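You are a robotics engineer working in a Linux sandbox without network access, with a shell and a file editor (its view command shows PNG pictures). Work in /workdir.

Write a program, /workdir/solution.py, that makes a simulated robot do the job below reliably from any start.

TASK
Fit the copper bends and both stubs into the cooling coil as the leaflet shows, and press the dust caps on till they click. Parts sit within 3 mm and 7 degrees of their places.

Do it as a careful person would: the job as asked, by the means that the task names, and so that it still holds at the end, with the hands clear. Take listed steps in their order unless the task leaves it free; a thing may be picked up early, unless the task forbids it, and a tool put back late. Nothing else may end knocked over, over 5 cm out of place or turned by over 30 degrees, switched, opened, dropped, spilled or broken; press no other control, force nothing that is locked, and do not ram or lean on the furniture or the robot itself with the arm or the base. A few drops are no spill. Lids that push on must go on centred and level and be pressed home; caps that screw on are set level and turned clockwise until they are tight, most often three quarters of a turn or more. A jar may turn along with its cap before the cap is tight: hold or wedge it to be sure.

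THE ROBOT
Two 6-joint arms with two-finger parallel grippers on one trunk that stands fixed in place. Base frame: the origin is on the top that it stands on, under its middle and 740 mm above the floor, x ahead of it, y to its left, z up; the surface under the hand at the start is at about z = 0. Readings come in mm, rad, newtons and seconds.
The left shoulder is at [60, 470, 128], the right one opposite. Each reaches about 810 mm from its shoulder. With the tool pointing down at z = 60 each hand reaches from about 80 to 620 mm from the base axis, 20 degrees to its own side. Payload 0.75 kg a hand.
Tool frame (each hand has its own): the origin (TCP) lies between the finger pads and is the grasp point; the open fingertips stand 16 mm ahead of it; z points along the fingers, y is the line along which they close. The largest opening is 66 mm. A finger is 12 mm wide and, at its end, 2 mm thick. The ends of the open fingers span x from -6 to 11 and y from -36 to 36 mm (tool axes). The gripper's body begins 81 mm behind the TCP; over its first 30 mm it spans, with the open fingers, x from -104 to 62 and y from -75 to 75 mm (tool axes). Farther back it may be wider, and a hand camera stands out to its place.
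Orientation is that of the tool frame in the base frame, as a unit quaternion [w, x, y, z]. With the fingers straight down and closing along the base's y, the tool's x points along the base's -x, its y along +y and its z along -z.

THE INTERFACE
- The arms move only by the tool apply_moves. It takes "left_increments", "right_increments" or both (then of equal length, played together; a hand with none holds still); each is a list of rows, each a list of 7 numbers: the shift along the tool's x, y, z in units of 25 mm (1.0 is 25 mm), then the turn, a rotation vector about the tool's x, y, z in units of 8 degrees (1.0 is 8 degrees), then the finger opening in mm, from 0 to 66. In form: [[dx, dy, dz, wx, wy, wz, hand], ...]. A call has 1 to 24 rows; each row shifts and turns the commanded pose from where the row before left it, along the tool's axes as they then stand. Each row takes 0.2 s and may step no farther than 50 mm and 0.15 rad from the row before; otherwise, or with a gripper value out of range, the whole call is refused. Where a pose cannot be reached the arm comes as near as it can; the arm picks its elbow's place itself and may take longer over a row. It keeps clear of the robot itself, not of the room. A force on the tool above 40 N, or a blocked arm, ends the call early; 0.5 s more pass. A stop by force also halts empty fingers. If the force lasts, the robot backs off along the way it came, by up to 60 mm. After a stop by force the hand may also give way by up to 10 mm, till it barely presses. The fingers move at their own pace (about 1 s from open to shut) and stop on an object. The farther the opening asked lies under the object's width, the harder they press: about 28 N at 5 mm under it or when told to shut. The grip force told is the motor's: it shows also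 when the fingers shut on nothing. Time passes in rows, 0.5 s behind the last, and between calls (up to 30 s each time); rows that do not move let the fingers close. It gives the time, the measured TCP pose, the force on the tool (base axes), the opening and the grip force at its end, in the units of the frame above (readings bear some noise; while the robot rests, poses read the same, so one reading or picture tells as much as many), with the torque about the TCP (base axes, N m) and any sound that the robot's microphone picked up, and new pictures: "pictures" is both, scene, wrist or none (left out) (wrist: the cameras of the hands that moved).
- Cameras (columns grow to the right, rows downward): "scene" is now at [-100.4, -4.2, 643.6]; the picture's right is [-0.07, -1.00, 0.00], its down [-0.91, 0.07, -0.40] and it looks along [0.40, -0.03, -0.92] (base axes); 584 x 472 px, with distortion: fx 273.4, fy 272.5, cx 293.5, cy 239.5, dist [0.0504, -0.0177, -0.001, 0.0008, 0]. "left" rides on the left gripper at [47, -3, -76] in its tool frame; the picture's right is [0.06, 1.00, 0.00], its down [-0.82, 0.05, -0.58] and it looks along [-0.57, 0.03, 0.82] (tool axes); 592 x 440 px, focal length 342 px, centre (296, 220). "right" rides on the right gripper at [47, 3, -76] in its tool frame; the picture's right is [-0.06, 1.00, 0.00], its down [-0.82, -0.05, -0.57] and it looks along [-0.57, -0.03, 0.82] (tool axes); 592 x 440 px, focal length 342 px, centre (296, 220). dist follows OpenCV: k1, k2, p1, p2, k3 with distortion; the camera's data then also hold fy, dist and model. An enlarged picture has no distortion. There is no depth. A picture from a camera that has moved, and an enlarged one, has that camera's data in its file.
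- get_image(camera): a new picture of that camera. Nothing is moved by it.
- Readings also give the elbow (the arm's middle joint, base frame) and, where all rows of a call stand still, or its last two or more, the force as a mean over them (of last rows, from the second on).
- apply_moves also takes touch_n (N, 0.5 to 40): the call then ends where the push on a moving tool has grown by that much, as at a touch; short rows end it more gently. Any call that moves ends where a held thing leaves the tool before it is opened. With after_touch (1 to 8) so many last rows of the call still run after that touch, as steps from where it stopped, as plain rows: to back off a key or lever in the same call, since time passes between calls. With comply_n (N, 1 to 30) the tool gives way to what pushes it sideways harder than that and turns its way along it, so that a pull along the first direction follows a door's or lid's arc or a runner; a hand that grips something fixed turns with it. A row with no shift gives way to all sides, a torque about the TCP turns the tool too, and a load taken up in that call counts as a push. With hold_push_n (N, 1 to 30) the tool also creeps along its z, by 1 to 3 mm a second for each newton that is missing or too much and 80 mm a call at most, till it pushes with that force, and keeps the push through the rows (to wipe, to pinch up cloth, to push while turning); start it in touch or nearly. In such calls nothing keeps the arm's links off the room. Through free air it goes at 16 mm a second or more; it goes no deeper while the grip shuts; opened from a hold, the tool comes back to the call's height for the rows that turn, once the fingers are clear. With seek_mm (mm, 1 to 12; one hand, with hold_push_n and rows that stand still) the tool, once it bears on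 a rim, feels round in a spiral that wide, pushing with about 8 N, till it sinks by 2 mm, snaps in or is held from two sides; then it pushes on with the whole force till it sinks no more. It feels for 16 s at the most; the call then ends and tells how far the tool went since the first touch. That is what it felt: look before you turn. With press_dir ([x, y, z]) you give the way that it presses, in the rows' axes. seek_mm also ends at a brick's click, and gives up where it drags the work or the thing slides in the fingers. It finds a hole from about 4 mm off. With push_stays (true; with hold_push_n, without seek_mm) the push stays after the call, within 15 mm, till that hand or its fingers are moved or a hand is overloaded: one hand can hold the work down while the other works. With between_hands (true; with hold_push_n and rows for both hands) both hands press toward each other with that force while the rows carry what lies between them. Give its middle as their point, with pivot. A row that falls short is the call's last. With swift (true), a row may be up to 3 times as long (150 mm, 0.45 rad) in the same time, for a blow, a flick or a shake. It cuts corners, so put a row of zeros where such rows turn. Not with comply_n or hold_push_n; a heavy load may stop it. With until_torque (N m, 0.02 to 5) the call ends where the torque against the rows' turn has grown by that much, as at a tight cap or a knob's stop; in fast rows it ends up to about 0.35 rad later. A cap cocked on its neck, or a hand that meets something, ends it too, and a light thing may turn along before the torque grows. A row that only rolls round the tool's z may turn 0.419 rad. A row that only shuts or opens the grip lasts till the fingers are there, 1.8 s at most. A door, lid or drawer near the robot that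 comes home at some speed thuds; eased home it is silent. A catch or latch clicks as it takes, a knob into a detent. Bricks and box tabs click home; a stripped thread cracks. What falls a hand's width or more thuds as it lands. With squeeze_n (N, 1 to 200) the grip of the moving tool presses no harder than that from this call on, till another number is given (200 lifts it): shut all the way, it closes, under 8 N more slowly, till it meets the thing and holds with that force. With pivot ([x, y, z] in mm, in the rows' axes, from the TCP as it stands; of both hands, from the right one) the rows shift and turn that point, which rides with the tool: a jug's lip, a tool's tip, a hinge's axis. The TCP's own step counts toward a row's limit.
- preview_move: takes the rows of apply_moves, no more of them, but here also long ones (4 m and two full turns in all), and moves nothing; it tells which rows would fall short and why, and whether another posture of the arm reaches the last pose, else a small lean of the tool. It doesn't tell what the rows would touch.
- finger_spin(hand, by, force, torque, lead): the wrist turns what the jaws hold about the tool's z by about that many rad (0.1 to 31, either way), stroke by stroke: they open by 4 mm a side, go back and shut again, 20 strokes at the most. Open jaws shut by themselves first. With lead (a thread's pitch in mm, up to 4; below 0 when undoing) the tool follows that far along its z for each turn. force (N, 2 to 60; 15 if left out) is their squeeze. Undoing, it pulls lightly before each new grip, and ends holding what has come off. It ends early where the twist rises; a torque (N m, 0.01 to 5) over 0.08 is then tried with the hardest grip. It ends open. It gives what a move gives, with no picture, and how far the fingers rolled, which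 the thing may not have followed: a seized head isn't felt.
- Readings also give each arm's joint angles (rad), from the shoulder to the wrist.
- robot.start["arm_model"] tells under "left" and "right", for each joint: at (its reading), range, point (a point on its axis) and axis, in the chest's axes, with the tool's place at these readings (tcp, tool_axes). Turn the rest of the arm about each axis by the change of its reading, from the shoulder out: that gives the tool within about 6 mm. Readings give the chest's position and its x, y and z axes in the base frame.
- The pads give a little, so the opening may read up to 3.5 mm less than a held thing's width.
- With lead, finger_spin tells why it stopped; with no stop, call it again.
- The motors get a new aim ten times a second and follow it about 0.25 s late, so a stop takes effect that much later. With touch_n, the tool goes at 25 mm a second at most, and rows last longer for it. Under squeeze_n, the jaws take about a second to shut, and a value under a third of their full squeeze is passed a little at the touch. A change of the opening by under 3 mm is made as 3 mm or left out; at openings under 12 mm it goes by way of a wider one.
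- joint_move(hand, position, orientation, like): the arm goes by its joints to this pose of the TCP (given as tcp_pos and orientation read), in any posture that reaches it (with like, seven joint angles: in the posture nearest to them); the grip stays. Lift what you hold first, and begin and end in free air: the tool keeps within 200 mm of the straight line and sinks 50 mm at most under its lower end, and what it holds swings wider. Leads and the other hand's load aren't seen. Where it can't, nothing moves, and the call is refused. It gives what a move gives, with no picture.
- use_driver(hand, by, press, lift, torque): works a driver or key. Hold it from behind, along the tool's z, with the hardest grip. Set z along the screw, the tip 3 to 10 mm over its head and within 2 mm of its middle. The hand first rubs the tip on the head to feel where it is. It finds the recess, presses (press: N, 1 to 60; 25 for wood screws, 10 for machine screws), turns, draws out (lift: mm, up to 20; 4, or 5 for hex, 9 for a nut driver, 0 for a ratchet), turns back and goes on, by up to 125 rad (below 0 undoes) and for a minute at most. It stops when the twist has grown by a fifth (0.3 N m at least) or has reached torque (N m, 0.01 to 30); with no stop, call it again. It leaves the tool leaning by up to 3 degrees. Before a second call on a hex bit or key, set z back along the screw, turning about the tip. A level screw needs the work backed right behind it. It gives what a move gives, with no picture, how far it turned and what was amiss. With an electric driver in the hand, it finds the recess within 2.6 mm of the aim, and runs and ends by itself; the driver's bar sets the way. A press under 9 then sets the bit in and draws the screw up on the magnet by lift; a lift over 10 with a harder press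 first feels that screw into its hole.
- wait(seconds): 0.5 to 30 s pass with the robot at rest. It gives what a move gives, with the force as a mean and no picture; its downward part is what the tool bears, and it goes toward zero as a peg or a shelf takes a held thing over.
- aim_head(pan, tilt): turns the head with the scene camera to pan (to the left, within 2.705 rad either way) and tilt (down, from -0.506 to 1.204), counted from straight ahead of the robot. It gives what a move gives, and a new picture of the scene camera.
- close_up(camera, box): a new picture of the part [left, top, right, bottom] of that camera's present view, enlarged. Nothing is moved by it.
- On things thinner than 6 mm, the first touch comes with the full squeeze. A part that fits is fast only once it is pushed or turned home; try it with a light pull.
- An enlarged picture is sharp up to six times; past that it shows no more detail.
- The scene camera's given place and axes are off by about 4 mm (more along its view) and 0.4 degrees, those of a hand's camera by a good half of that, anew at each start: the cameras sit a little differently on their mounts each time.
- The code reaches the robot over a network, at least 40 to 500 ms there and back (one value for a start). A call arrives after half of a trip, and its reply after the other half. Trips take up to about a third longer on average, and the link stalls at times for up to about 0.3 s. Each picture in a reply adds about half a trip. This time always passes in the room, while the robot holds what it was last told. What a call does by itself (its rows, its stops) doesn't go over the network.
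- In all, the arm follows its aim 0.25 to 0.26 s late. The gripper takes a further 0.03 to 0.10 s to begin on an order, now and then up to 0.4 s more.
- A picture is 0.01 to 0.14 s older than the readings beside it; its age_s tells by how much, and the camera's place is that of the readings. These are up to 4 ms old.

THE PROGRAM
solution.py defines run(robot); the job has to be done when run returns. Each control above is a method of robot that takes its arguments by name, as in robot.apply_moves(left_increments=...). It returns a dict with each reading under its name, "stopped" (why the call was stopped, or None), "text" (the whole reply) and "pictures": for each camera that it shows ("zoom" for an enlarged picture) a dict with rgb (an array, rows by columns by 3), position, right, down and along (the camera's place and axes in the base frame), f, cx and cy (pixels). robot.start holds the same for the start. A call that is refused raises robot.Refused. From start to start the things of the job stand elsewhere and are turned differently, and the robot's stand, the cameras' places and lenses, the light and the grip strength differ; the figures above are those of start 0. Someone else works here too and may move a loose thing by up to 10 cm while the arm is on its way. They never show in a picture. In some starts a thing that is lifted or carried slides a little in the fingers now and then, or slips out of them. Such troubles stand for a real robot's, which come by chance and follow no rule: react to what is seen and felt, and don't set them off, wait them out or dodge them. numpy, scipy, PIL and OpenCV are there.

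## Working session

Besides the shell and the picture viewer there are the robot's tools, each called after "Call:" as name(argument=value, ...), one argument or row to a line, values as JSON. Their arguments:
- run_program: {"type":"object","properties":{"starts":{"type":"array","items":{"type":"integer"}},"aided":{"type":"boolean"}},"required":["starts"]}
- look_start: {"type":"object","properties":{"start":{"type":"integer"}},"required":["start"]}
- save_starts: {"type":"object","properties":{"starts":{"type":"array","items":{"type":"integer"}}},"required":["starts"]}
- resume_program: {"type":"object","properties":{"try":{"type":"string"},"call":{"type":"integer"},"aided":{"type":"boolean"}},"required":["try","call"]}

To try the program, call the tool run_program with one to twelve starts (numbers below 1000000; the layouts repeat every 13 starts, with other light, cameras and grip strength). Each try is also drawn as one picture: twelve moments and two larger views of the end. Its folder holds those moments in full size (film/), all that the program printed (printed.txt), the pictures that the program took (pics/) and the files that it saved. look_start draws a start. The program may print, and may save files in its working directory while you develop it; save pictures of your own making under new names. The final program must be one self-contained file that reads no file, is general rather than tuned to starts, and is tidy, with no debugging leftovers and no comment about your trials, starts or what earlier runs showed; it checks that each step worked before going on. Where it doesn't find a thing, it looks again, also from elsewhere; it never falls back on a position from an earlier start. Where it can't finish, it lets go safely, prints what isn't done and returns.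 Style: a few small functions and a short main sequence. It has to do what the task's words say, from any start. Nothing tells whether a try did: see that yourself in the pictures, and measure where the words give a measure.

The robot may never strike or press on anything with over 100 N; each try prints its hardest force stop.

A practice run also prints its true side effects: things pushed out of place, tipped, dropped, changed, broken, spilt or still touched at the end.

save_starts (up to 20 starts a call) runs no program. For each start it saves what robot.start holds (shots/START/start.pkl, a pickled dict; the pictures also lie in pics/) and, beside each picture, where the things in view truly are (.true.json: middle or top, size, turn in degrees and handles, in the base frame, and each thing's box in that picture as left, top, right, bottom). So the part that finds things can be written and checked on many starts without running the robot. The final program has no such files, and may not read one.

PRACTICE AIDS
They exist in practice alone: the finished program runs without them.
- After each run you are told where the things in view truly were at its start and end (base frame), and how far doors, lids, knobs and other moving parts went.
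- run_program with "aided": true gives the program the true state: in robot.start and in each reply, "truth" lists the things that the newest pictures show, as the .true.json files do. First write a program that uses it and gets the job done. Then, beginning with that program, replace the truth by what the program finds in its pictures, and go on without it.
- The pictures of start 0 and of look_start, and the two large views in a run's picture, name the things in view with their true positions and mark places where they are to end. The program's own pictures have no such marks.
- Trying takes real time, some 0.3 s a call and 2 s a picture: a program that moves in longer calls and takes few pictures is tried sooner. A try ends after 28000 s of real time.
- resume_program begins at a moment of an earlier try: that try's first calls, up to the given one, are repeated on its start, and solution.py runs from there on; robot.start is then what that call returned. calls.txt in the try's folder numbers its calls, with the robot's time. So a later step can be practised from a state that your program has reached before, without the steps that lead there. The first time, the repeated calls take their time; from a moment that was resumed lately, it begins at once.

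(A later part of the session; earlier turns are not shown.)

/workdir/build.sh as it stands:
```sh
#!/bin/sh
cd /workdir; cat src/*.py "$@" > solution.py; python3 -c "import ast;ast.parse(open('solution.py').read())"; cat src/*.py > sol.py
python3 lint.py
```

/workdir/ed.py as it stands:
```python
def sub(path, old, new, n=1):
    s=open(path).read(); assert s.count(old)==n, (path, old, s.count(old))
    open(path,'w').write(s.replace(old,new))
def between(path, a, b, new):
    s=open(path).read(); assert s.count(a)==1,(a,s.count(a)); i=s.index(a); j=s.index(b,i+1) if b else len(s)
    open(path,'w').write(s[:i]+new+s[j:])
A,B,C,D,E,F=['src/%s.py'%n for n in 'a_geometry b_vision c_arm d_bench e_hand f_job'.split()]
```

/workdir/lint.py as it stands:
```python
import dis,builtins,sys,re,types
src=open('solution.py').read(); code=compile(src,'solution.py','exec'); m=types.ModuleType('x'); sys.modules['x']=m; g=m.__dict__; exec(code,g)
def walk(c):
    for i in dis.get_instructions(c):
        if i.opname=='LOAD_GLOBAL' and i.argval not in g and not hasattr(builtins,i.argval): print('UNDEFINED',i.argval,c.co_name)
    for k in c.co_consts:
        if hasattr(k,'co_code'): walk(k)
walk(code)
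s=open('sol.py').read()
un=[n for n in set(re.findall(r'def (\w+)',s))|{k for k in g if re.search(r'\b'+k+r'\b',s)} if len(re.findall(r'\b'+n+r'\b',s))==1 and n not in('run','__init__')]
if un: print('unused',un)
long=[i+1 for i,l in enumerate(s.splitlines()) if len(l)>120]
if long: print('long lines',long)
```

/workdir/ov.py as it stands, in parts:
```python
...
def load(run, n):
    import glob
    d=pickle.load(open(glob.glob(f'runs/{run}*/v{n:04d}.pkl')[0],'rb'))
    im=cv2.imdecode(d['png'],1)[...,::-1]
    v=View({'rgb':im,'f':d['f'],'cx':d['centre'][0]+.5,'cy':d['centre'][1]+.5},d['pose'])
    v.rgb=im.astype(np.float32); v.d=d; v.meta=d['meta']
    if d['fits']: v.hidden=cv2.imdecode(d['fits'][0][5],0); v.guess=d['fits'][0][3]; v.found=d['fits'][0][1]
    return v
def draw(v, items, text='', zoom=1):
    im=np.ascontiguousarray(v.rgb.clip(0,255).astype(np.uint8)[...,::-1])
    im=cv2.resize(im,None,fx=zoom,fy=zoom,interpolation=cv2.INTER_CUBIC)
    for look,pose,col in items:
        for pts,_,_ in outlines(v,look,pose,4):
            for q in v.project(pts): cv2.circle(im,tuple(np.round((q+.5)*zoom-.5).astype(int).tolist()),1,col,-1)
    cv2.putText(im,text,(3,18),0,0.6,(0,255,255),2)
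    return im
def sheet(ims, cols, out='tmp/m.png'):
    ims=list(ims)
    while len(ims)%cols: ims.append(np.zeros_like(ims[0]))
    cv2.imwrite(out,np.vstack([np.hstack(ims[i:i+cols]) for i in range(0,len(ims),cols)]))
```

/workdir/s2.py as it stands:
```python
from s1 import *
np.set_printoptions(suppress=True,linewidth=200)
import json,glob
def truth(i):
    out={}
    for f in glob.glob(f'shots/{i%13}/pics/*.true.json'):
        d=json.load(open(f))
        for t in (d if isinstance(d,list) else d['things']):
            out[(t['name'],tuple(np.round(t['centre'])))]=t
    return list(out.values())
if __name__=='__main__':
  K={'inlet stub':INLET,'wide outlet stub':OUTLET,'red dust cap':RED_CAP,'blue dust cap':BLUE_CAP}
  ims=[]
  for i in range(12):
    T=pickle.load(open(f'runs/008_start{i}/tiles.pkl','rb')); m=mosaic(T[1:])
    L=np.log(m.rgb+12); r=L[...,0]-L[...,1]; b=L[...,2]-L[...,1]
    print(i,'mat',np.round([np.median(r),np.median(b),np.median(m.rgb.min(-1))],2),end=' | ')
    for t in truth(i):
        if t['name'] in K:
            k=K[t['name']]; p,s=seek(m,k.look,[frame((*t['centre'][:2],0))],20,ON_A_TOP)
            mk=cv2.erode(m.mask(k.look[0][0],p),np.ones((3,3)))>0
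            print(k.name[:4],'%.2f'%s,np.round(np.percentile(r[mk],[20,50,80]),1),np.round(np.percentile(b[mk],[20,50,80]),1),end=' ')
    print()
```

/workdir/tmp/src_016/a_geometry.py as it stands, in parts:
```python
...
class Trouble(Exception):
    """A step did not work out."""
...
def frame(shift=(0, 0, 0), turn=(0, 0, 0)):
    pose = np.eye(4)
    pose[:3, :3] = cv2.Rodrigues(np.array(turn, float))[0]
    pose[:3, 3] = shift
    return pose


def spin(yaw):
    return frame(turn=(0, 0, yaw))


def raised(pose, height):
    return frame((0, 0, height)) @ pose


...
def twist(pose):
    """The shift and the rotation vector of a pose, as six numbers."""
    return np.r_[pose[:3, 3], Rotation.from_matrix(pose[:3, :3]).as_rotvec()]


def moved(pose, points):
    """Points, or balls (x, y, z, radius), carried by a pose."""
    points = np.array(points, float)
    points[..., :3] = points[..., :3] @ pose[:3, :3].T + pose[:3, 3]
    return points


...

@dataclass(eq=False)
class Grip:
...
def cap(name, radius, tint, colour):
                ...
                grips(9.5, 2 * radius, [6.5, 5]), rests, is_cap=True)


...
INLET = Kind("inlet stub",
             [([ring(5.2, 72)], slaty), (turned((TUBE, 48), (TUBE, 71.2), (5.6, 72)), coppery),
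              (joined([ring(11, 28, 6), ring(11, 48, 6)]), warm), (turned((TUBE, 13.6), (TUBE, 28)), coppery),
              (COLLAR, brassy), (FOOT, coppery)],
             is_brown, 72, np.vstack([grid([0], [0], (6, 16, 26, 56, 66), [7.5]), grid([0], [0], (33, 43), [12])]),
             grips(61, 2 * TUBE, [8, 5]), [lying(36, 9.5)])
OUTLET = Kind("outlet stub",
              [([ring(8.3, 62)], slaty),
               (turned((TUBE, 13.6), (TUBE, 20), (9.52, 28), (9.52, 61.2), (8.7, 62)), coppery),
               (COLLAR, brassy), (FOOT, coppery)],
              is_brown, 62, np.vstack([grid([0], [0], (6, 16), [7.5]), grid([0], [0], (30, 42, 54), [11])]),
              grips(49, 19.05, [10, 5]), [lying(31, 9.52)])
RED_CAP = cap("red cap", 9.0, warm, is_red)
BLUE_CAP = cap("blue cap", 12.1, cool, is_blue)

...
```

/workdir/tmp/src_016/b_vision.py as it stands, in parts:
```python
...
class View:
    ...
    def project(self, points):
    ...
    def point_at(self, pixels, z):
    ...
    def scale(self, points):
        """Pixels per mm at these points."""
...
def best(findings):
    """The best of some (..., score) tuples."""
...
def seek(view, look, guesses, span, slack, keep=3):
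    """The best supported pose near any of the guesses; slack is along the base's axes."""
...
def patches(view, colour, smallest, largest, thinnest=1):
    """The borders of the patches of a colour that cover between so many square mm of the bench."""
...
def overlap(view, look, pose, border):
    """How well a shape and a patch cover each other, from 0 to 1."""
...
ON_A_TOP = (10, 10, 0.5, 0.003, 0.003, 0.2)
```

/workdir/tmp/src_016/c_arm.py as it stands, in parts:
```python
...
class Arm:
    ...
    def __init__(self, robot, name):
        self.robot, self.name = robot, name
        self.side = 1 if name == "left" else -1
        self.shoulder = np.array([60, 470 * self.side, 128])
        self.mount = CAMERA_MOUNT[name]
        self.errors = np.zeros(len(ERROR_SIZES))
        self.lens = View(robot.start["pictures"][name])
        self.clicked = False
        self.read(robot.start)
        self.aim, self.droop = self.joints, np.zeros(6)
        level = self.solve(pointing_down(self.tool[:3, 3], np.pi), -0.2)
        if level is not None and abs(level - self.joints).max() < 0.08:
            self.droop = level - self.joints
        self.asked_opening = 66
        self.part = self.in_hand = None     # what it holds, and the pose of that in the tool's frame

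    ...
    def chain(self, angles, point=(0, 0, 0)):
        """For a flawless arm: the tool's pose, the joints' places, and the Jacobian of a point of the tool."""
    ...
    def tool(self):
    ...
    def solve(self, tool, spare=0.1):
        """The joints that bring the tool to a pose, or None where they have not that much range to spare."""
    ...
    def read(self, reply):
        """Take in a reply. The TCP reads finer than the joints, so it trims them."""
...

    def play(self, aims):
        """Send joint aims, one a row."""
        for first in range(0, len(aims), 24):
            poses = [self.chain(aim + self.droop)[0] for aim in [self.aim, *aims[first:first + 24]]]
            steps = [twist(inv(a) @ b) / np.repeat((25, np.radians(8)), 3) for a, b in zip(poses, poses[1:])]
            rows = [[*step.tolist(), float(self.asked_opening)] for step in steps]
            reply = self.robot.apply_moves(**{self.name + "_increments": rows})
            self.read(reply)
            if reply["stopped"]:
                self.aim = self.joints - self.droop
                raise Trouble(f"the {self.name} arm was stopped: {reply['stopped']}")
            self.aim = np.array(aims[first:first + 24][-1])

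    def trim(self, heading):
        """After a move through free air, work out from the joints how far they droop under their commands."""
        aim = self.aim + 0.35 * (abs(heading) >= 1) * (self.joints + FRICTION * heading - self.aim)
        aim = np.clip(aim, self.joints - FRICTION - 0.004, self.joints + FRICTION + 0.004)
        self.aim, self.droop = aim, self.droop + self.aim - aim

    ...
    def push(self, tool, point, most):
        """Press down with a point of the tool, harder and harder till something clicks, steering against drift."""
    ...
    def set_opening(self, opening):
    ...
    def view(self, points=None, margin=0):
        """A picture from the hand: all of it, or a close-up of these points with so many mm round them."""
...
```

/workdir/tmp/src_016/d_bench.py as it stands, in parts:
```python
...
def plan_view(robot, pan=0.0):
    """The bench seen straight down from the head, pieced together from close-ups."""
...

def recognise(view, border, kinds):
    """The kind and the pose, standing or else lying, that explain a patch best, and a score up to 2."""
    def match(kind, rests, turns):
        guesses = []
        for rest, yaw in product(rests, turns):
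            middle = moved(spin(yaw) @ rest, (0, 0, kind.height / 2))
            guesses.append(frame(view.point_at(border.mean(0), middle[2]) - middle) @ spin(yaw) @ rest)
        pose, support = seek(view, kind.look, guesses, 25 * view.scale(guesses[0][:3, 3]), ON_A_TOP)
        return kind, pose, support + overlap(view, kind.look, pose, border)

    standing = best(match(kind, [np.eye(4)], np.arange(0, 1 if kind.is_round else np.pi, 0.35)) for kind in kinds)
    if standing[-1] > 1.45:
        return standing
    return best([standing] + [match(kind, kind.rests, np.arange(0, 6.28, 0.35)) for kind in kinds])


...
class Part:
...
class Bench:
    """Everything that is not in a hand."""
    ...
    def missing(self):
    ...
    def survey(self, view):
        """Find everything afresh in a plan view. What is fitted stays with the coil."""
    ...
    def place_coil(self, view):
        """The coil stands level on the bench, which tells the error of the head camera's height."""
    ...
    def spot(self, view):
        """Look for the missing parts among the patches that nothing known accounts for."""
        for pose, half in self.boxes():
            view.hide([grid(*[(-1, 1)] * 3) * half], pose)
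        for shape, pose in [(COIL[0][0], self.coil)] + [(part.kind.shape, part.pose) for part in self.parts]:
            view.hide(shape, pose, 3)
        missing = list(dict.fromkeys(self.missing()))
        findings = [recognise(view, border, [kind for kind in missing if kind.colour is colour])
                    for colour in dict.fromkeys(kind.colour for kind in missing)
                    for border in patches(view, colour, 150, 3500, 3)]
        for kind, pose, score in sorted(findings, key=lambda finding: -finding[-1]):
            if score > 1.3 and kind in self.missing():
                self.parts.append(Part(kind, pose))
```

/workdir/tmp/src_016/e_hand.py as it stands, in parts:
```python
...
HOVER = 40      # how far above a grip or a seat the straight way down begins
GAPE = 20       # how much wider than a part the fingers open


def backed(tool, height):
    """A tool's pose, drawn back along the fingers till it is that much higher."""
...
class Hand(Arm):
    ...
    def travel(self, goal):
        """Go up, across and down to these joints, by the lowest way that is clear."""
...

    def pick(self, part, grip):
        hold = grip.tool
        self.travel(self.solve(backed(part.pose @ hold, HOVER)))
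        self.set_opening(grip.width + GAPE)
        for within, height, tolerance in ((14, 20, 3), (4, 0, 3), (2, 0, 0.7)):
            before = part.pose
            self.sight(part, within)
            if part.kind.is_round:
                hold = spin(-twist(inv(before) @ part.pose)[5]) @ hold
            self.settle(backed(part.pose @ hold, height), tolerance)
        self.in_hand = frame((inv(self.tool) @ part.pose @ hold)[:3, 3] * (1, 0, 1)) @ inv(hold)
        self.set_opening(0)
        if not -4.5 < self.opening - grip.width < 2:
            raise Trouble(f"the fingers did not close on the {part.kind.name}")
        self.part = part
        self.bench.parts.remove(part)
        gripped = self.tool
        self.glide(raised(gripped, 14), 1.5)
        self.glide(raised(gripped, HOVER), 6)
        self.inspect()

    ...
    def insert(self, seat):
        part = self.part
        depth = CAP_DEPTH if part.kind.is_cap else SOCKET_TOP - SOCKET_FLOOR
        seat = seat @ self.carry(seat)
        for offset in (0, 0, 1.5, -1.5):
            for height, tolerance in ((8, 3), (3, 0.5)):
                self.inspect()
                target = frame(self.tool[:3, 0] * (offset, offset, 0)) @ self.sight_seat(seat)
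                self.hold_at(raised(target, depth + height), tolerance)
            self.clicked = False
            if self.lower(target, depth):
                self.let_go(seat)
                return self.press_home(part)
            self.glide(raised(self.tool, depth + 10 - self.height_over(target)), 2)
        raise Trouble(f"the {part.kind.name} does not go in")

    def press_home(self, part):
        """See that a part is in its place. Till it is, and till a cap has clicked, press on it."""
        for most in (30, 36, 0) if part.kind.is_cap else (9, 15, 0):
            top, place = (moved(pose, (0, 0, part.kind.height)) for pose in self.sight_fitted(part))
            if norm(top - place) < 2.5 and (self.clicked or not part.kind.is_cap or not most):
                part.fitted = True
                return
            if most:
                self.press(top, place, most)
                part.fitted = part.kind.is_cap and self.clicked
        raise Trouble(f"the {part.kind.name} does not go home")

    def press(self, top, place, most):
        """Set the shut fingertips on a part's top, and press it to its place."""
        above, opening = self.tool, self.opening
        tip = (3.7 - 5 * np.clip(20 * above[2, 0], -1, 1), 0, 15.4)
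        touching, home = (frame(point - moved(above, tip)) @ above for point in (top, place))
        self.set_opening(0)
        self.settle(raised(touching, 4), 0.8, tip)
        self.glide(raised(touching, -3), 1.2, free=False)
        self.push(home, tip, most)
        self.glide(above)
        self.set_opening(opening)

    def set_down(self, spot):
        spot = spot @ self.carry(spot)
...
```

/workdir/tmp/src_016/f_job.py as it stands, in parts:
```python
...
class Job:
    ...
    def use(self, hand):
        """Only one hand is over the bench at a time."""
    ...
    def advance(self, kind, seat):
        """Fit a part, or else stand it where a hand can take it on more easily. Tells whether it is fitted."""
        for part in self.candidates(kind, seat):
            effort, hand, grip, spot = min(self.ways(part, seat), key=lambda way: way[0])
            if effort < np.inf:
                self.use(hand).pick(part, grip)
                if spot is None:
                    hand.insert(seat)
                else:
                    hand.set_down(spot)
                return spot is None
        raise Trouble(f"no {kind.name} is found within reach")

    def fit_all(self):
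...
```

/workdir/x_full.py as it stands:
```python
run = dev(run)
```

View /workdir/tmp/m.png

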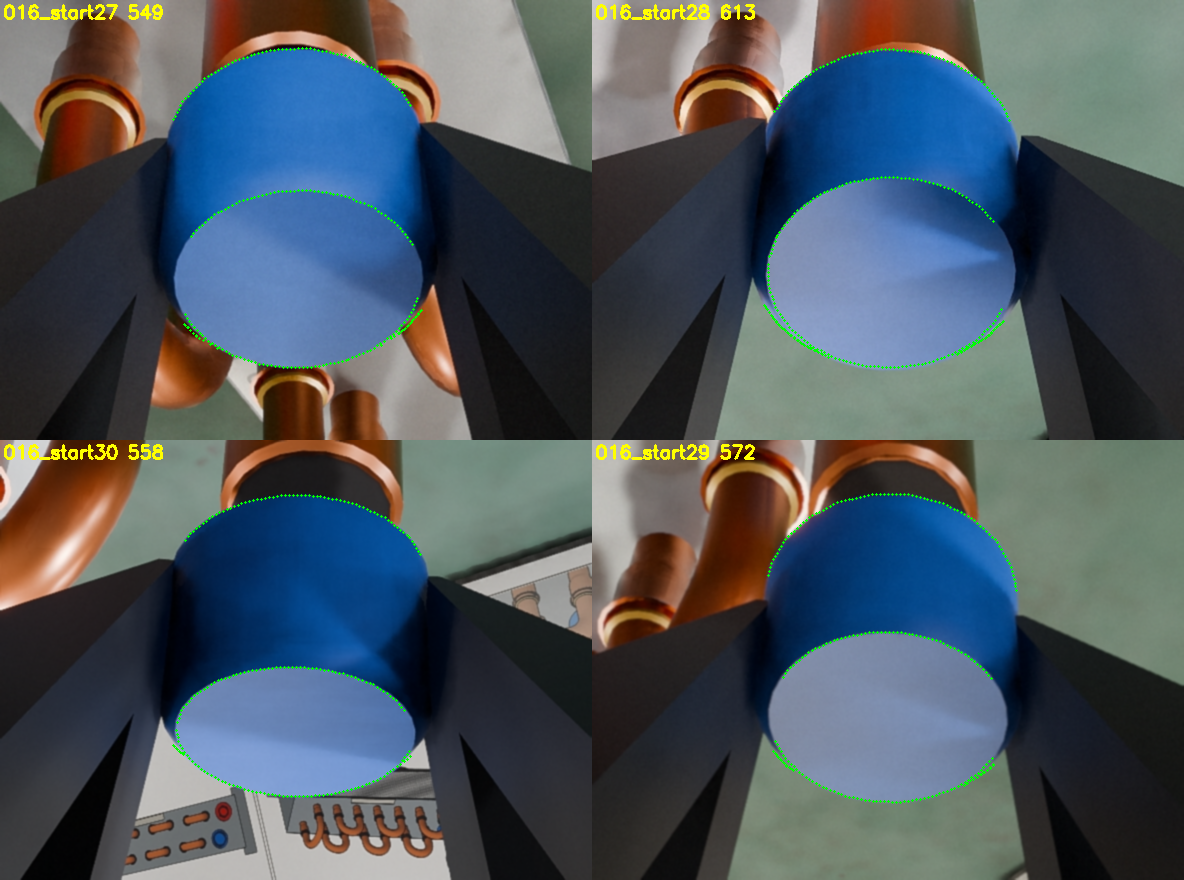

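```bash
cd /workdir && cat > e1.py <<'E'
from ed import *
sub(A,'cap("blue cap", 12.1,','cap("blue cap", 12.17,')
between(C,'    def play(self, aims):','    def trim(self','''    def rows(self, start, stop):
        """The rows from one joint aim to the next, each with the aim that it reaches."""
        shift, turn = twist(inv(self.chain(start + self.droop)[0]) @ self.chain(stop + self.droop)[0]).reshape(2, 3)
        if norm(shift) < 48 and norm(turn) < 0.145:
            return [(np.r_[shift / 25, turn / np.radians(8), self.asked_opening].tolist(), stop)]
        return self.rows(start, (start + stop) / 2) + self.rows((start + stop) / 2, stop)

    def play(self, aims):
        """Send joint aims, one a row."""
        steps = [step for start, stop in zip([self.aim, *aims], aims) for step in self.rows(start, stop)]
        for first in range(0, len(steps), 24):
            rows, reached = zip(*steps[first:first + 24])
            reply = self.robot.apply_moves(**{self.name + "_increments": list(rows)})
            self.read(reply)
            if reply["stopped"]:
                self.aim = self.joints - self.droop
                raise Trouble(f"the {self.name} arm was stopped: {reply['stopped']}")
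            self.aim = np.array(reached[-1])

''')
E
python3 e1.py; cat s3.py; ./build.sh; python3 s3.py 7
```

```text
import sol,time
from s2 import *
class R:
    def __init__(s,T): s.T=T
    def aim_head(s,**k): s.i=0; return {'pictures':{'scene':s.T[0]}}
    def close_up(s,**k): s.i+=1; return {'pictures':{'zoom':s.T[[0,1,3,2,4,6,5,7,9,8][s.i]]}}
o=sol.recognise
def rec(*a):
    r=o(*a); r[2]>0.9 and print('   rec',r[0].name,np.round(r[1][:3,3]),round(r[1][2,2],1),round(r[2],2),end=""); return r
sol.recognise=rec
os_=sol.seek
def sk(v,look,*a,**k):
    r=os_(v,look,*a,**k)
    for n in ('COIL','BLOCK','LEAFLET'):
        if look is getattr(sol,n): print('   ',n,None if r[0] is None else np.round(r[0][:3,3]),round(r[1],2),end='')
    return r
sol.seek=sk
for i in map(int,sys.argv[1:]) if sys.argv[1:] else range(12):
    T=pickle.load(open(f'runs/008_start{i}/tiles.pkl','rb')); t0=time.time()
    v=plan_view(R(T)); b=Bench(); b.survey(v)
    tr=np.array([t['centre'] for t in truth(i)])
    v.hidden[:]=0
    print("\n",i,'%.1fs'%(time.time()-t0),'missing',[k.name for k in b.missing()],'err',[int(norm(tr[:,:2]-p.pose[:2,3],axis=1).min()) for p in b.parts],
      [[int(100*fit(v,k.look[:-1],bl@s,(1,1,.5,.01,.01,.02),reaches=(4,3,3))[1]) for k in (NARROW,WIDE)] for bl in b.blocks for s in BLOCK_SLOTS])
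long lines [689, 788, 789, 815, 1102]
    COIL [220.  73.  -3.] 0.82    LEAFLET [460.  13.  -0.] 0.99    BLOCK [-168. -305.    0.] 0.6    BLOCK [-166.  294.   -0.] 0.69    BLOCK [219. 344.  -0.] 0.91    BLOCK [ 260. -193.   -0.] 0.88   rec outlet stub [ 343. -107.    0.] 1.0 1.82   rec outlet stub [396. 125.   0.] 1.0 1.68   rec red cap [  66. -288.   -0.] 1.0 1.92   rec blue cap [ 141. -231.   -0.] 1.0 1.87
 7 3.4s missing ['inlet stub'] err [3, 3, 2, 3, 3, 3, 3, 4, 3, 3] [[84, 44], [85, 44], [92, 52], [93, 46], [0, 12], [25, 92], [89, 32], [91, 37]]
```

```bash
cd /workdir && cat > t21.py <<'E'
import pickle
from ov import *
class R:
    def __init__(s,T): s.T=T
    def aim_head(s,**k): s.i=0; return {'pictures':{'scene':s.T[0]}}
    def close_up(s,**k): s.i+=1; return {'pictures':{'zoom':s.T[[0,1,3,2,4,6,5,7,9,8][s.i]]}}
T=pickle.load(open('runs/008_start7/tiles.pkl','rb'))
v=plan_view(R(T)); b=Bench(); b.place_coil(v); v.pose=raised(v.pose,-b.height_error)
ims=[]
for at in ((396,125,0),(343,-107,0)):
  for kind in (INLET,OUTLET):
    pose,sup=seek(v,kind.look,[frame(at,(0,0,y)) for y in (0,.35,.7)],10,ON_A_TOP)
    im=draw(v,[(kind.look,pose,(0,255,0))],zoom=5)
    c=(v.project(np.array(at)+(0,0,35))*5).astype(int)
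    ims.append(im[c[1]-250:c[1]+250,c[0]-150:c[0]+150]); print(kind.name,pose[:3,3],sup)
sheet(ims,4)
E
python3 t21.py
```

```text
inlet stub [395.71 125.28   0.06] 0.9090909090909091
outlet stub [395.7  125.23   0.01] 0.6637168141592921
inlet stub [ 342.74 -106.94    0.  ] 0.5175438596491229
outlet stub [ 343.   -107.1     0.07] 0.9528301886792453
```

View /workdir/tmp/m.png

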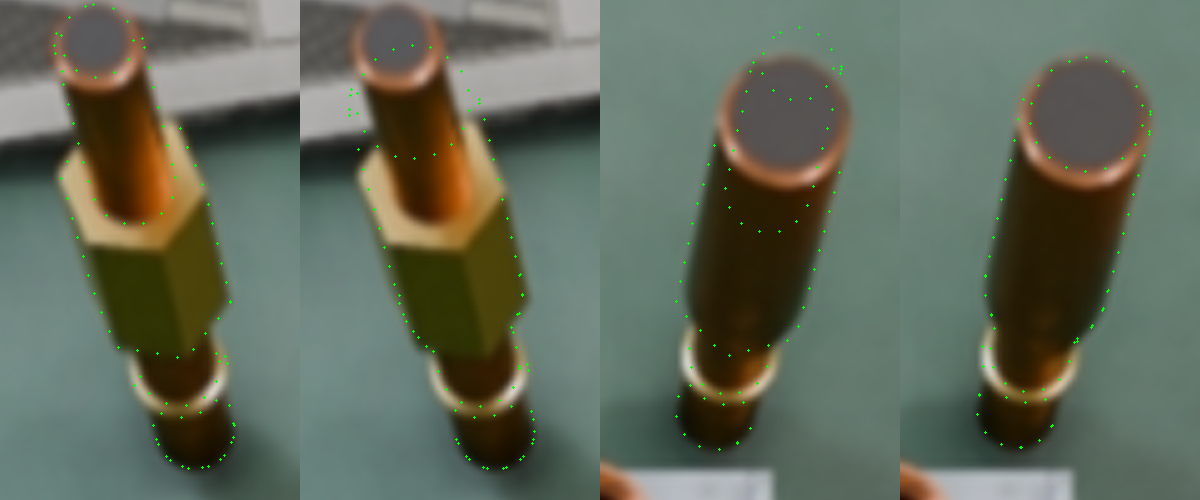

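```bash
cd /workdir && cat > t22.py <<'E'
import pickle,sys
from ov import *
class R:
    def __init__(s,T): s.T=T
    def aim_head(s,**k): s.i=0; return {'pictures':{'scene':s.T[0]}}
    def close_up(s,**k): s.i+=1; return {'pictures':{'zoom':s.T[[0,1,3,2,4,6,5,7,9,8][s.i]]}}
oo=sol.overlap; os_=sol.seek; last=[0]
def sk(*a,**k):
    r=os_(*a,**k); last[0]=r[1]; return r
def ovl(v,look,pose,border):
    r=oo(v,look,pose,border)
    for k in (INLET,OUTLET):
        if look is k.look and r+last[0]>1: print('  ',k.name[:3],pose[:2,3].round(),'%.2f+%.2f'%(last[0],r),end='')
    return r
sol.overlap=ovl; sol.seek=sk
for i in range(12):
    T=pickle.load(open(f'runs/008_start{i}/tiles.pkl','rb'))
    v=plan_view(R(T)); b=Bench(); b.survey(v); print()
E
python3 t22.py
```

```text
   out [214.  65.] 0.97+0.56   inl [ 245. -246.] 0.92+0.87   out [ 245. -246.] 0.54+0.80
   inl [110. 154.] 0.55+0.78   out [110. 154.] 0.91+0.85   inl [304. 305.] 0.92+0.92   out [304. 305.] 0.71+0.83
   inl [337.  82.] 0.85+0.67   inl [ 355. -128.] 0.50+0.77   out [ 355. -128.] 0.99+0.89
   inl [331. -92.] 0.80+0.90   inl [390.  66.] 0.53+0.75   out [390.  66.] 0.97+0.87
   inl [386. -55.] 0.80+0.77   out [386. -55.] 1.00+0.81   inl [ 367. -234.] 0.93+0.90   out [ 375. -240.] 0.40+0.67
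   inl [ 176. -174.] 0.89+0.87   out [ 177. -174.] 0.53+0.84   out [389. 120.] 0.94+0.71
   inl [ 371. -241.] 0.91+0.89   out [ 371. -242.] 0.51+0.80   inl [425. -48.] 0.52+0.76   out [426. -48.] 0.96+0.88
   inl [ 343. -107.] 0.48+0.75   out [ 343. -107.] 0.96+0.86   inl [396. 125.] 0.90+0.69   out [396. 125.] 0.96+0.72
   inl [ 71. -72.] 0.54+0.55   out [ 71. -73.] 0.97+0.62   inl [ 319. -109.] 0.90+0.91
   inl [ 103. -155.] 0.83+0.80   out [ 103. -155.] 0.53+0.80   inl [ 177. -224.] 0.55+0.77   out [ 177. -224.] 0.92+0.85
   inl [   1. -129.] 0.84+0.83   inl [ 392. -133.] 0.52+0.75   out [ 392. -134.] 0.97+0.87
   inl [325.  19.] 0.93+0.65   inl [388.  -5.] 0.51+0.57   out [388.  -5.] 0.94+0.68
```

```bash
cd /workdir && cat > e2.py <<'E'
from ed import *
between(D,'def recognise(view, border, kinds):','@dataclass','''def recognise(view, border, kind):
    """The pose, standing or else lying, in which a part explains a patch best, and a score up to 2."""
    def match(rests, turns):
        guesses = []
        for rest, yaw in product(rests, turns):
            middle = moved(spin(yaw) @ rest, (0, 0, kind.height / 2))
            guesses.append(frame(view.point_at(border.mean(0), middle[2]) - middle) @ spin(yaw) @ rest)
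        pose, support = seek(view, kind.look, guesses, 25 * view.scale(guesses[0][:3, 3]), ON_A_TOP)
        return pose, support + overlap(view, kind.look, pose, border)

    standing = match([np.eye(4)], np.arange(0, 1 if kind.is_round else np.pi, 0.35))
    return standing if standing[1] > 1.45 else best([standing, match(kind.rests, np.arange(0, 6.28, 0.35))])


''')
between(D,'        missing = list(dict.fromkeys(self.missing()))',None,'''        findings = [(kind, border.tobytes(), *recognise(view, border, kind))
                    for kind in dict.fromkeys(self.missing()) for border in patches(view, kind.colour, 150, 3500, 3)]
        explained = set()
        for kind, patch, pose, score in sorted(findings, key=lambda finding: -finding[-1]):
            if score > 1.3 and kind in self.missing() and patch not in explained:
                self.parts.append(Part(kind, pose))
                explained.add(patch)
''')
sub(E,'''    def pick(self, part, grip):
        hold = grip.tool
        self.travel(self.solve(backed(part.pose @ hold, HOVER)))
        self.set_opening(grip.width + GAPE)
''','''    def approach(self, part, grip):
        self.travel(self.solve(backed(part.pose @ grip.tool, HOVER)))
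        self.set_opening(grip.width + GAPE)
        self.clicked = False

    def pick(self, part, grip):
        hold = grip.tool
        self.approach(part, grip)
''')
sub(E,'for offset in (0, 0, 1.5, -1.5):','for offset in TRIALS:')
sub(E,'frame(self.tool[:3, 0] * (offset, offset, 0))','frame((*self.tool[:2, :2] @ offset, 0))')
sub(E,'''            self.clicked = False
            if self.lower''','''            if self.lower''')
sub(E,'''the fingers open
''','''the fingers open
TRIALS = [(0, 0), (0, 0), (1, 0), (-1, 0), (0, 0), (0, 1), (0, -1), (2, 0), (-2, 0)]    # sideways, if a part catches
''')
sub(E,'''                self.press(top, place, most)
                part.fitted = part.kind.is_cap and self.clicked
''','''                self.press(part, top, place, most)
''')
sub(E,'def press(self, top, place, most):','def press(self, part, top, place, most):')
sub(E,'''        self.push(home, tip, most)
''','''        try:
            self.push(home, tip, most)
        finally:
            part.fitted = part.kind.is_cap and self.clicked
''')
sub(F,'''            if effort < np.inf:
                self.use(hand).pick(part, grip)
''','''            if effort < np.inf:
                if norm((part.pose - seat)[:3, 3]) < 6:
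                    with suppress(Trouble):
                        self.use(hand).approach(part, grip)
                        hand.press_home(part)
                    if part.fitted:
                        return True
                self.use(hand).pick(part, grip)
''')
E
python3 e2.py; ./build.sh dev.py x_full.py; python3 s3.py 2>&1 | grep missing | cut -c1-90
```

```text
long lines [689, 786, 787, 813, 1104]
```

```bash
cd /workdir && python3 s3.py 2>&1 | tail -8 | cut -c1-200
```

```text
    ~~~~~~~~~^^^^^^
  File "/workdir/sol.py", line 855, in spot
    findings = [(kind, border.tobytes(), *recognise(view, border, kind))
                                          ~~~~~~~~~^^^^^^^^^^^^^^^^^^^^
  File "/workdir/s3.py", line 9, in rec
    r=o(*a); r[2]>0.9 and print('   rec',r[0].name,np.round(r[1][:3,3]),round(r[1][2,2],1),round(r[2],2),end=""); return r
             ~^^^
IndexError: tuple index out of range
```

```bash
cd /workdir && python3 - <<'E'
from ed import *
sub('s3.py','''r[2]>0.9 and print('   rec',r[0].name,np.round(r[1][:3,3]),round(r[1][2,2],1),round(r[2],2),end="")''','''r[1]>0.9 and print('   rec',a[2].name,np.round(r[0][:3,3]),round(r[0][2,2],1),round(r[1],2),end="")''')
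E
python3 s3.py 2>&1 | grep missing | cut -c1-90
```

```text
 0 3.5s missing [] err [10, 10, 10, 10, 10, 10, 10, 12, 10, 12, 10] [[13, 30], [46, 93], [
 1 5.0s missing ['red cap'] err [4, 3, 3, 4, 4, 4, 4, 4, 5, 4] [[89, 47], [91, 55], [91, 6
 2 5.5s missing [] err [4, 4, 3, 4, 4, 4, 4, 4, 4, 4, 3] [[0, 16], [38, 91], [92, 38], [90
 3 5.0s missing [] err [2, 1, 1, 1, 1, 1, 1, 1, 1, 1, 2] [[6, 14], [28, 90], [83, 14], [85
 4 2.9s missing ['blue cap'] err [1, 1, 1, 2, 2, 2, 2, 2, 2, 2] [[11, 25], [57, 91], [90, 
 5 6.0s missing [] err [6, 6, 6, 5, 7, 8, 8, 6, 6, 7, 6] [[86, 9], [81, 12], [79, 39], [84
 6 5.0s missing [] err [5, 6, 6, 5, 5, 4, 4, 4, 5, 4, 5] [[5, 23], [19, 95], [91, 46], [93
 7 4.5s missing [] err [3, 3, 2, 3, 3, 3, 3, 4, 3, 3, 4] [[84, 44], [85, 44], [92, 52], [9
 8 5.5s missing [] err [2, 2, 2, 4, 4, 4, 4, 3, 1, 2, 2] [[3, 14], [22, 97], [94, 48], [89
 9 4.6s missing [] err [9, 9, 8, 9, 9, 9, 8, 9, 9, 8, 7] [[81, 9], [82, 16], [84, 13], [87
 10 5.2s missing [] err [6, 6, 6, 5, 5, 5, 5, 7, 6, 6, 5] [[6, 16], [23, 92], [82, 8], [86
 11 3.0s missing ['red cap'] err [6, 5, 6, 5, 5, 5, 5, 6, 5, 6] [[3, 21], [56, 94], [92, 3
```

Call:
run_program(
  starts=[32,33,34,35,36,37,38,39],
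  aided=true,
)

```text
start 32: the program ran to its end; ended at 1030 s after 635 calls; force stops 0; side effects: none; picture: runs/017_start32/film.png
truly, at the start (base frame, mm): narrow coil bend middle [192.0, 291.0, 35.0], turned -52.0 degrees; narrow coil bend middle [229.0, 319.0, 35.0], turned -52.0 degrees; narrow coil bend middle [265.0, 348.0, 35.0], turned -52.0 degrees; narrow coil bend middle [301.0, 376.0, 35.0], turned -52.0 degrees; narrow coil bend middle [129.0, -247.0, 35.0], turned -85.0 degrees; narrow coil bend middle [174.0, -243.0, 35.0], turned -85.0 degrees; wide coil bend middle [220.0, -239.0, 37.0], turned -85.0 degrees; inlet stub middle [370.0, -236.0, 36.0], turned 95.0 degrees; wide outlet stub middle [427.0, -43.0, 31.0], turned 93.0 degrees; red dust cap middle [512.0, -133.0, 9.0], turned 9.0 degrees; blue dust cap middle [548.0, -224.0, 9.0], turned -9.0 degrees; finned cooling coil middle [273.0, 24.0, 62.0], turned -90.0 degrees; drilled kitting block middle [197.0, -241.0, 10.0], turned 5.0 degrees; drilled kitting block middle [247.0, 334.0, 10.0], turned 38.0 degrees; leaflet middle [657.0, 135.0, 133.0], turned -88.0 degrees
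truly, at the end (base frame, mm): narrow coil bend middle [295.0, 14.0, 139.0], turned -90.0 degrees; narrow coil bend middle [251.0, 33.0, 139.0], turned -90.0 degrees; narrow coil bend middle [295.0, 90.0, 139.0], turned -90.0 degrees; narrow coil bend middle [251.0, 110.0, 139.0], turned -90.0 degrees; narrow coil bend middle [295.0, -61.0, 139.0], turned -90.0 degrees; narrow coil bend middle [251.0, -43.0, 139.0], turned -90.0 degrees; wide coil bend middle [273.0, -109.0, 141.0], turned 157.0 degrees; inlet stub middle [251.0, 167.0, 148.0], turned 59.0 degrees; wide outlet stub middle [295.0, 148.0, 143.0], turned 5.0 degrees; red dust cap middle [251.0, 167.0, 181.0], turned 87.0 degrees; blue dust cap middle [295.0, 148.0, 171.0], turned 97.0 degrees; drilled kitting block middle [247.0, 334.0, 10.0], turned 38.0 degrees; drilled kitting block middle [197.0, -242.0, 10.0], turned 6.0 degrees
Looking again, because the blue cap is not where it was.
All parts are fitted.

start 33: the program ran to its end; ended at 1090 s after 723 calls; force stops 0; side effects: none; picture: runs/017_start33/film.png
truly, at the start (base frame, mm): narrow coil bend middle [153.0, 348.0, 35.0], turned -91.0 degrees; narrow coil bend middle [199.0, 346.0, 35.0], turned -91.0 degrees; narrow coil bend middle [245.0, 345.0, 35.0], turned -91.0 degrees; narrow coil bend middle [291.0, 344.0, 35.0], turned -91.0 degrees; narrow coil bend middle [194.0, -191.0, 35.0], turned -90.0 degrees; narrow coil bend middle [240.0, -191.0, 35.0], turned -90.0 degrees; wide coil bend middle [286.0, -191.0, 37.0], turned -90.0 degrees; inlet stub middle [400.0, 127.0, 36.0], turned -66.0 degrees; wide outlet stub middle [346.0, -106.0, 31.0], turned 98.0 degrees; red dust cap middle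 [70.0, -286.0, 9.0], turned -69.0 degrees; blue dust cap middle [144.0, -229.0, 9.0], turned 167.0 degrees; finned cooling coil middle [223.0, 74.0, 62.0], turned -90.0 degrees; drilled kitting block middle [263.0, -191.0, 10.0], turned 0.0 degrees; leaflet middle [559.0, 30.0, 133.0], turned -81.0 degrees; drilled kitting block middle [222.0, 346.0, 10.0], turned -1.0 degrees
truly, at the end (base frame, mm): narrow coil bend middle [201.0, 159.0, 139.0], turned -90.0 degrees; narrow coil bend middle [245.0, 64.0, 139.0], turned -90.0 degrees; narrow coil bend middle [245.0, 140.0, 139.0], turned -90.0 degrees; narrow coil bend middle [201.0, 83.0, 139.0], turned -90.0 degrees; narrow coil bend middle [201.0, 8.0, 139.0], turned -90.0 degrees; narrow coil bend middle [245.0, -12.0, 139.0], turned -90.0 degrees; wide coil bend middle [223.0, -59.0, 141.0], turned 157.0 degrees; inlet stub middle [201.0, 216.0, 148.0], turned -121.0 degrees; wide outlet stub middle [245.0, 197.0, 143.0], turned 119.0 degrees; red dust cap middle [201.0, 216.0, 181.0], turned -26.0 degrees; blue dust cap middle [245.0, 197.0, 171.0], turned -30.0 degrees; drilled kitting block middle [221.0, 346.0, 10.0], turned -1.0 degrees; drilled kitting block middle [262.0, -195.0, 10.0], turned 1.0 degrees
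Looking again, because the narrow bend is askew in the fingers.
Looking again, because the left arm was stopped: stopped in row 6 (left hand): the held thing left the tool; the commanded pose is now the measured one.
All parts are fitted.

start 34: the program ran to its end; ended at 1046 s after 628 calls; force stops 0; side effects: none; picture: runs/017_start34/film.png
truly, at the start (base frame, mm): narrow coil bend middle [271.0, 360.0, 35.0], turned -85.0 degrees; narrow coil bend middle [317.0, 364.0, 35.0], turned -85.0 degrees; narrow coil bend middle [363.0, 368.0, 35.0], turned -85.0 degrees; narrow coil bend middle [408.0, 373.0, 35.0], turned -85.0 degrees; narrow coil bend middle [165.0, -216.0, 35.0], turned -85.0 degrees; narrow coil bend middle [211.0, -212.0, 35.0], turned -85.0 degrees; wide coil bend middle [257.0, -208.0, 37.0], turned -85.0 degrees; inlet stub middle [322.0, -109.0, 36.0], turned -92.0 degrees; wide outlet stub middle [74.0, -72.0, 31.0], turned 37.0 degrees; red dust cap middle [359.0, -41.0, 9.0], turned 109.0 degrees; blue dust cap middle [228.0, -301.0, 9.0], turned 13.0 degrees; finned cooling coil middle [223.0, 74.0, 62.0], turned -90.0 degrees; drilled kitting block middle [234.0, -210.0, 10.0], turned 5.0 degrees; leaflet middle [563.0, 14.0, 133.0], turned -102.0 degrees; drilled kitting block middle [340.0, 366.0, 10.0], turned 5.0 degrees
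truly, at the end (base frame, mm): narrow coil bend middle [245.0, 65.0, 139.0], turned -90.0 degrees; narrow coil bend middle [201.0, 83.0, 139.0], turned -90.0 degrees; narrow coil bend middle [245.0, 141.0, 139.0], turned -90.0 degrees; narrow coil bend middle [201.0, 160.0, 139.0], turned -90.0 degrees; narrow coil bend middle [245.0, -12.0, 139.0], turned -90.0 degrees; narrow coil bend middle [201.0, 8.0, 139.0], turned -90.0 degrees; wide coil bend middle [223.0, -59.0, 141.0], turned 156.0 degrees; inlet stub middle [201.0, 216.0, 148.0], turned -165.0 degrees; wide outlet stub middle [245.0, 198.0, 143.0], turned 149.0 degrees; red dust cap middle [201.0, 216.0, 181.0], turned 50.0 degrees; blue dust cap middle [245.0, 198.0, 171.0], turned 67.0 degrees; drilled kitting block middle [340.0, 366.0, 10.0], turned 6.0 degrees; drilled kitting block middle [234.0, -211.0, 10.0], turned 5.0 degrees
Looking again, because the red cap is not where it was.
All parts are fitted.

start 35: the program ran to its end; ended at 965 s after 596 calls; force stops 0; side effects: none; picture: runs/017_start35/film.png
truly, at the start (base frame, mm): narrow coil bend middle [251.0, 346.0, 35.0], turned -63.0 degrees; narrow coil bend middle [293.0, 366.0, 35.0], turned -63.0 degrees; narrow coil bend middle [334.0, 387.0, 35.0], turned -63.0 degrees; narrow coil bend middle [375.0, 408.0, 35.0], turned -63.0 degrees; narrow coil bend middle [280.0, -180.0, 35.0], turned -88.0 degrees; narrow coil bend middle [326.0, -178.0, 35.0], turned -88.0 degrees; wide coil bend middle [372.0, -177.0, 37.0], turned -88.0 degrees; inlet stub middle [100.0, -147.0, 36.0], turned 137.0 degrees; wide outlet stub middle [174.0, -216.0, 31.0], turned 62.0 degrees; red dust cap middle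 [556.0, -116.0, 9.0], turned 68.0 degrees; blue dust cap middle [235.0, -294.0, 9.0], turned -17.0 degrees; finned cooling coil middle [273.0, 74.0, 62.0], turned -90.0 degrees; drilled kitting block middle [349.0, -178.0, 10.0], turned 2.0 degrees; leaflet middle [599.0, 153.0, 133.0], turned -94.0 degrees; drilled kitting block middle [313.0, 377.0, 10.0], turned 27.0 degrees
truly, at the end (base frame, mm): narrow coil bend middle [295.0, 65.0, 139.0], turned -90.0 degrees; narrow coil bend middle [251.0, 83.0, 139.0], turned -90.0 degrees; narrow coil bend middle [295.0, 140.0, 139.0], turned -90.0 degrees; narrow coil bend middle [251.0, 159.0, 139.0], turned -90.0 degrees; narrow coil bend middle [295.0, -12.0, 139.0], turned -90.0 degrees; narrow coil bend middle [251.0, 8.0, 139.0], turned -90.0 degrees; wide coil bend middle [273.0, -59.0, 141.0], turned 157.0 degrees; inlet stub middle [251.0, 216.0, 148.0], turned 120.0 degrees; wide outlet stub middle [295.0, 197.0, 143.0], turned 91.0 degrees; red dust cap middle [251.0, 216.0, 181.0], turned 153.0 degrees; blue dust cap middle [295.0, 197.0, 171.0], turned 58.0 degrees; drilled kitting block middle [311.0, 377.0, 10.0], turned 27.0 degrees; drilled kitting block middle [348.0, -178.0, 10.0], turned 2.0 degrees; seal carton middle [198.0, -820.0, 9.0], turned -98.0 degrees
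All parts are fitted.

start 36: the program ran to its end; ended at 1176 s after 687 calls; force stops 0; side effects: none; picture: runs/017_start36/film.png
truly, at the start (base frame, mm): narrow coil bend middle [207.0, 412.0, 35.0], turned -115.0 degrees; narrow coil bend middle [249.0, 393.0, 35.0], turned -115.0 degrees; narrow coil bend middle [291.0, 374.0, 35.0], turned -115.0 degrees; narrow coil bend middle [333.0, 354.0, 35.0], turned -115.0 degrees; narrow coil bend middle [186.0, -185.0, 35.0], turned -111.0 degrees; narrow coil bend middle [229.0, -201.0, 35.0], turned -111.0 degrees; wide coil bend middle [272.0, -217.0, 37.0], turned -111.0 degrees; inlet stub middle [-5.0, -129.0, 36.0], turned -158.0 degrees; wide outlet stub middle [386.0, -134.0, 31.0], turned 100.0 degrees; red dust cap middle [512.0, -135.0, 9.0], turned 143.0 degrees; blue dust cap middle [441.0, -278.0, 9.0], turned 109.0 degrees; finned cooling coil middle [223.0, 74.0, 62.0], turned -90.0 degrees; drilled kitting block middle [250.0, -209.0, 10.0], turned -21.0 degrees; leaflet middle [576.0, 137.0, 133.0], turned -97.0 degrees; drilled kitting block middle [270.0, 383.0, 10.0], turned -25.0 degrees
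truly, at the end (base frame, mm): narrow coil bend middle [201.0, 84.0, 139.0], turned -90.0 degrees; narrow coil bend middle [245.0, 141.0, 139.0], turned 90.0 degrees; narrow coil bend middle [201.0, 160.0, 139.0], turned 90.0 degrees; narrow coil bend middle [245.0, 65.0, 139.0], turned 90.0 degrees; narrow coil bend middle [201.0, 7.0, 139.0], turned -90.0 degrees; narrow coil bend middle [245.0, -12.0, 139.0], turned -90.0 degrees; wide coil bend middle [223.0, -59.0, 141.0], turned 157.0 degrees; inlet stub middle [201.0, 217.0, 148.0], turned -148.0 degrees; wide outlet stub middle [245.0, 197.0, 143.0], turned 137.0 degrees; red dust cap middle [201.0, 217.0, 181.0], turned -128.0 degrees; blue dust cap middle [245.0, 197.0, 171.0], turned -145.0 degrees; drilled kitting block middle [271.0, 383.0, 10.0], turned -25.0 degrees; drilled kitting block middle [249.0, -212.0, 10.0], turned -20.0 degrees
All parts are fitted.

start 37: the program ran to its end; ended at 1128 s after 604 calls; force stops 0; side effects: none; picture: runs/017_start37/film.png
truly, at the start (base frame, mm): narrow coil bend middle [340.0, 371.0, 35.0], turned -129.0 degrees; narrow coil bend middle [376.0, 342.0, 35.0], turned -129.0 degrees; narrow coil bend middle [412.0, 314.0, 35.0], turned -129.0 degrees; narrow coil bend middle [448.0, 285.0, 35.0], turned -129.0 degrees; narrow coil bend middle [207.0, -246.0, 35.0], turned -76.0 degrees; narrow coil bend middle [251.0, -234.0, 35.0], turned -76.0 degrees; wide coil bend middle [296.0, -223.0, 37.0], turned -76.0 degrees; inlet stub middle [328.0, 13.0, 36.0], turned -176.0 degrees; wide outlet stub middle [391.0, -10.0, 31.0], turned 104.0 degrees; red dust cap middle [331.0, -111.0, 9.0], turned 48.0 degrees; blue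 dust cap middle [407.0, -85.0, 9.0], turned -3.0 degrees; finned cooling coil middle [223.0, 74.0, 62.0], turned -90.0 degrees; drilled kitting block middle [274.0, -229.0, 10.0], turned 14.0 degrees; drilled kitting block middle [394.0, 328.0, 10.0], turned -39.0 degrees; leaflet middle [610.0, 54.0, 133.0], turned -91.0 degrees
truly, at the end (base frame, mm): narrow coil bend middle [201.0, 160.0, 139.0], turned 90.0 degrees; narrow coil bend middle [245.0, 140.0, 139.0], turned 90.0 degrees; narrow coil bend middle [201.0, 84.0, 139.0], turned 90.0 degrees; narrow coil bend middle [245.0, 65.0, 139.0], turned 90.0 degrees; narrow coil bend middle [245.0, -12.0, 139.0], turned -90.0 degrees; narrow coil bend middle [201.0, 7.0, 139.0], turned -90.0 degrees; wide coil bend middle [223.0, -59.0, 141.0], turned 157.0 degrees; inlet stub middle [201.0, 217.0, 148.0], turned -135.0 degrees; wide outlet stub middle [245.0, 197.0, 143.0], turned 136.0 degrees; red dust cap middle [201.0, 216.0, 181.0], turned 67.0 degrees; blue dust cap middle [245.0, 197.0, 171.0], turned 64.0 degrees; drilled kitting block middle [394.0, 328.0, 10.0], turned -38.0 degrees; drilled kitting block middle [273.0, -229.0, 10.0], turned 14.0 degrees
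All parts are fitted.

start 38: the program ran to its end; ended at 1008 s after 603 calls; force stops 0; side effects: none; picture: runs/017_start38/film.png
truly, at the start (base frame, mm): narrow coil bend middle [117.0, 305.0, 35.0], turned -84.0 degrees; narrow coil bend middle [162.0, 310.0, 35.0], turned -84.0 degrees; narrow coil bend middle [208.0, 314.0, 35.0], turned -84.0 degrees; narrow coil bend middle [254.0, 319.0, 35.0], turned -84.0 degrees; narrow coil bend middle [151.0, -227.0, 35.0], turned -89.0 degrees; narrow coil bend middle [197.0, -226.0, 35.0], turned -89.0 degrees; wide coil bend middle [243.0, -225.0, 37.0], turned -89.0 degrees; inlet stub middle [140.0, -336.0, 36.0], turned 141.0 degrees; wide outlet stub middle [42.0, -281.0, 31.0], turned -122.0 degrees; red dust cap middle [1.0, -253.0, 9.0], turned -159.0 degrees; blue dust cap middle [53.0, -92.0, 9.0], turned 90.0 degrees; finned cooling coil middle [173.0, 24.0, 62.0], turned -90.0 degrees; leaflet middle [510.0, 9.0, 133.0], turned -81.0 degrees; drilled kitting block middle [220.0, -226.0, 10.0], turned 1.0 degrees; drilled kitting block middle [185.0, 312.0, 10.0], turned 6.0 degrees
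truly, at the end (base frame, mm): narrow coil bend middle [195.0, 15.0, 139.0], turned -90.0 degrees; narrow coil bend middle [151.0, 33.0, 139.0], turned -90.0 degrees; narrow coil bend middle [195.0, 90.0, 139.0], turned -90.0 degrees; narrow coil bend middle [151.0, 109.0, 139.0], turned -91.0 degrees; narrow coil bend middle [195.0, -61.0, 139.0], turned -90.0 degrees; narrow coil bend middle [151.0, -42.0, 139.0], turned -90.0 degrees; wide coil bend middle [173.0, -109.0, 141.0], turned -23.0 degrees; inlet stub middle [151.0, 166.0, 148.0], turned 104.0 degrees; wide outlet stub middle [195.0, 148.0, 143.0], turned -38.0 degrees; red dust cap middle [151.0, 166.0, 181.0], turned -138.0 degrees; blue dust cap middle [195.0, 148.0, 171.0], turned -169.0 degrees; drilled kitting block middle [183.0, 313.0, 10.0], turned 6.0 degrees; drilled kitting block middle [221.0, -226.0, 10.0], turned 1.0 degrees
All parts are fitted.

start 39: the program ran to its end; ended at 1209 s after 612 calls; force stops 0; side effects: none; picture: runs/017_start39/film.png
truly, at the start (base frame, mm): narrow coil bend middle [80.0, 271.0, 35.0], turned -97.0 degrees; narrow coil bend middle [126.0, 265.0, 35.0], turned -97.0 degrees; narrow coil bend middle [172.0, 259.0, 35.0], turned -97.0 degrees; narrow coil bend middle [217.0, 253.0, 35.0], turned -97.0 degrees; narrow coil bend middle [54.0, -310.0, 35.0], turned -84.0 degrees; narrow coil bend middle [99.0, -305.0, 35.0], turned -84.0 degrees; wide coil bend middle [145.0, -301.0, 37.0], turned -84.0 degrees; inlet stub middle [252.0, -256.0, 36.0], turned 29.0 degrees; wide outlet stub middle [219.0, 56.0, 31.0], turned -86.0 degrees; red dust cap middle [211.0, -410.0, 9.0], turned 40.0 degrees; blue dust cap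 middle [240.0, -138.0, 9.0], turned 88.0 degrees; leaflet middle [440.0, -1.0, 133.0], turned -98.0 degrees; finned cooling coil middle [123.0, -26.0, 62.0], turned -90.0 degrees; drilled kitting block middle [122.0, -303.0, 10.0], turned 6.0 degrees; drilled kitting block middle [149.0, 262.0, 10.0], turned -7.0 degrees
truly, at the end (base frame, mm): narrow coil bend middle [101.0, 59.0, 139.0], turned -90.0 degrees; narrow coil bend middle [145.0, 40.0, 139.0], turned -90.0 degrees; narrow coil bend middle [101.0, -17.0, 139.0], turned -90.0 degrees; narrow coil bend middle [145.0, -36.0, 139.0], turned -90.0 degrees; narrow coil bend middle [145.0, -111.0, 139.0], turned -90.0 degrees; narrow coil bend middle [101.0, -92.0, 139.0], turned -90.0 degrees; wide coil bend middle [123.0, -159.0, 141.0], turned 156.0 degrees; inlet stub middle [101.0, 117.0, 148.0], turned 74.0 degrees; wide outlet stub middle [145.0, 97.0, 143.0], turned -116.0 degrees; red dust cap middle [101.0, 117.0, 181.0], turned 122.0 degrees; blue dust cap middle [145.0, 97.0, 171.0], turned -28.0 degrees; drilled kitting block middle [123.0, -302.0, 10.0], turned 6.0 degrees; drilled kitting block middle [148.0, 264.0, 10.0], turned -8.0 degrees
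Looking again, because the blue cap is not where it was.
All parts are fitted.
```

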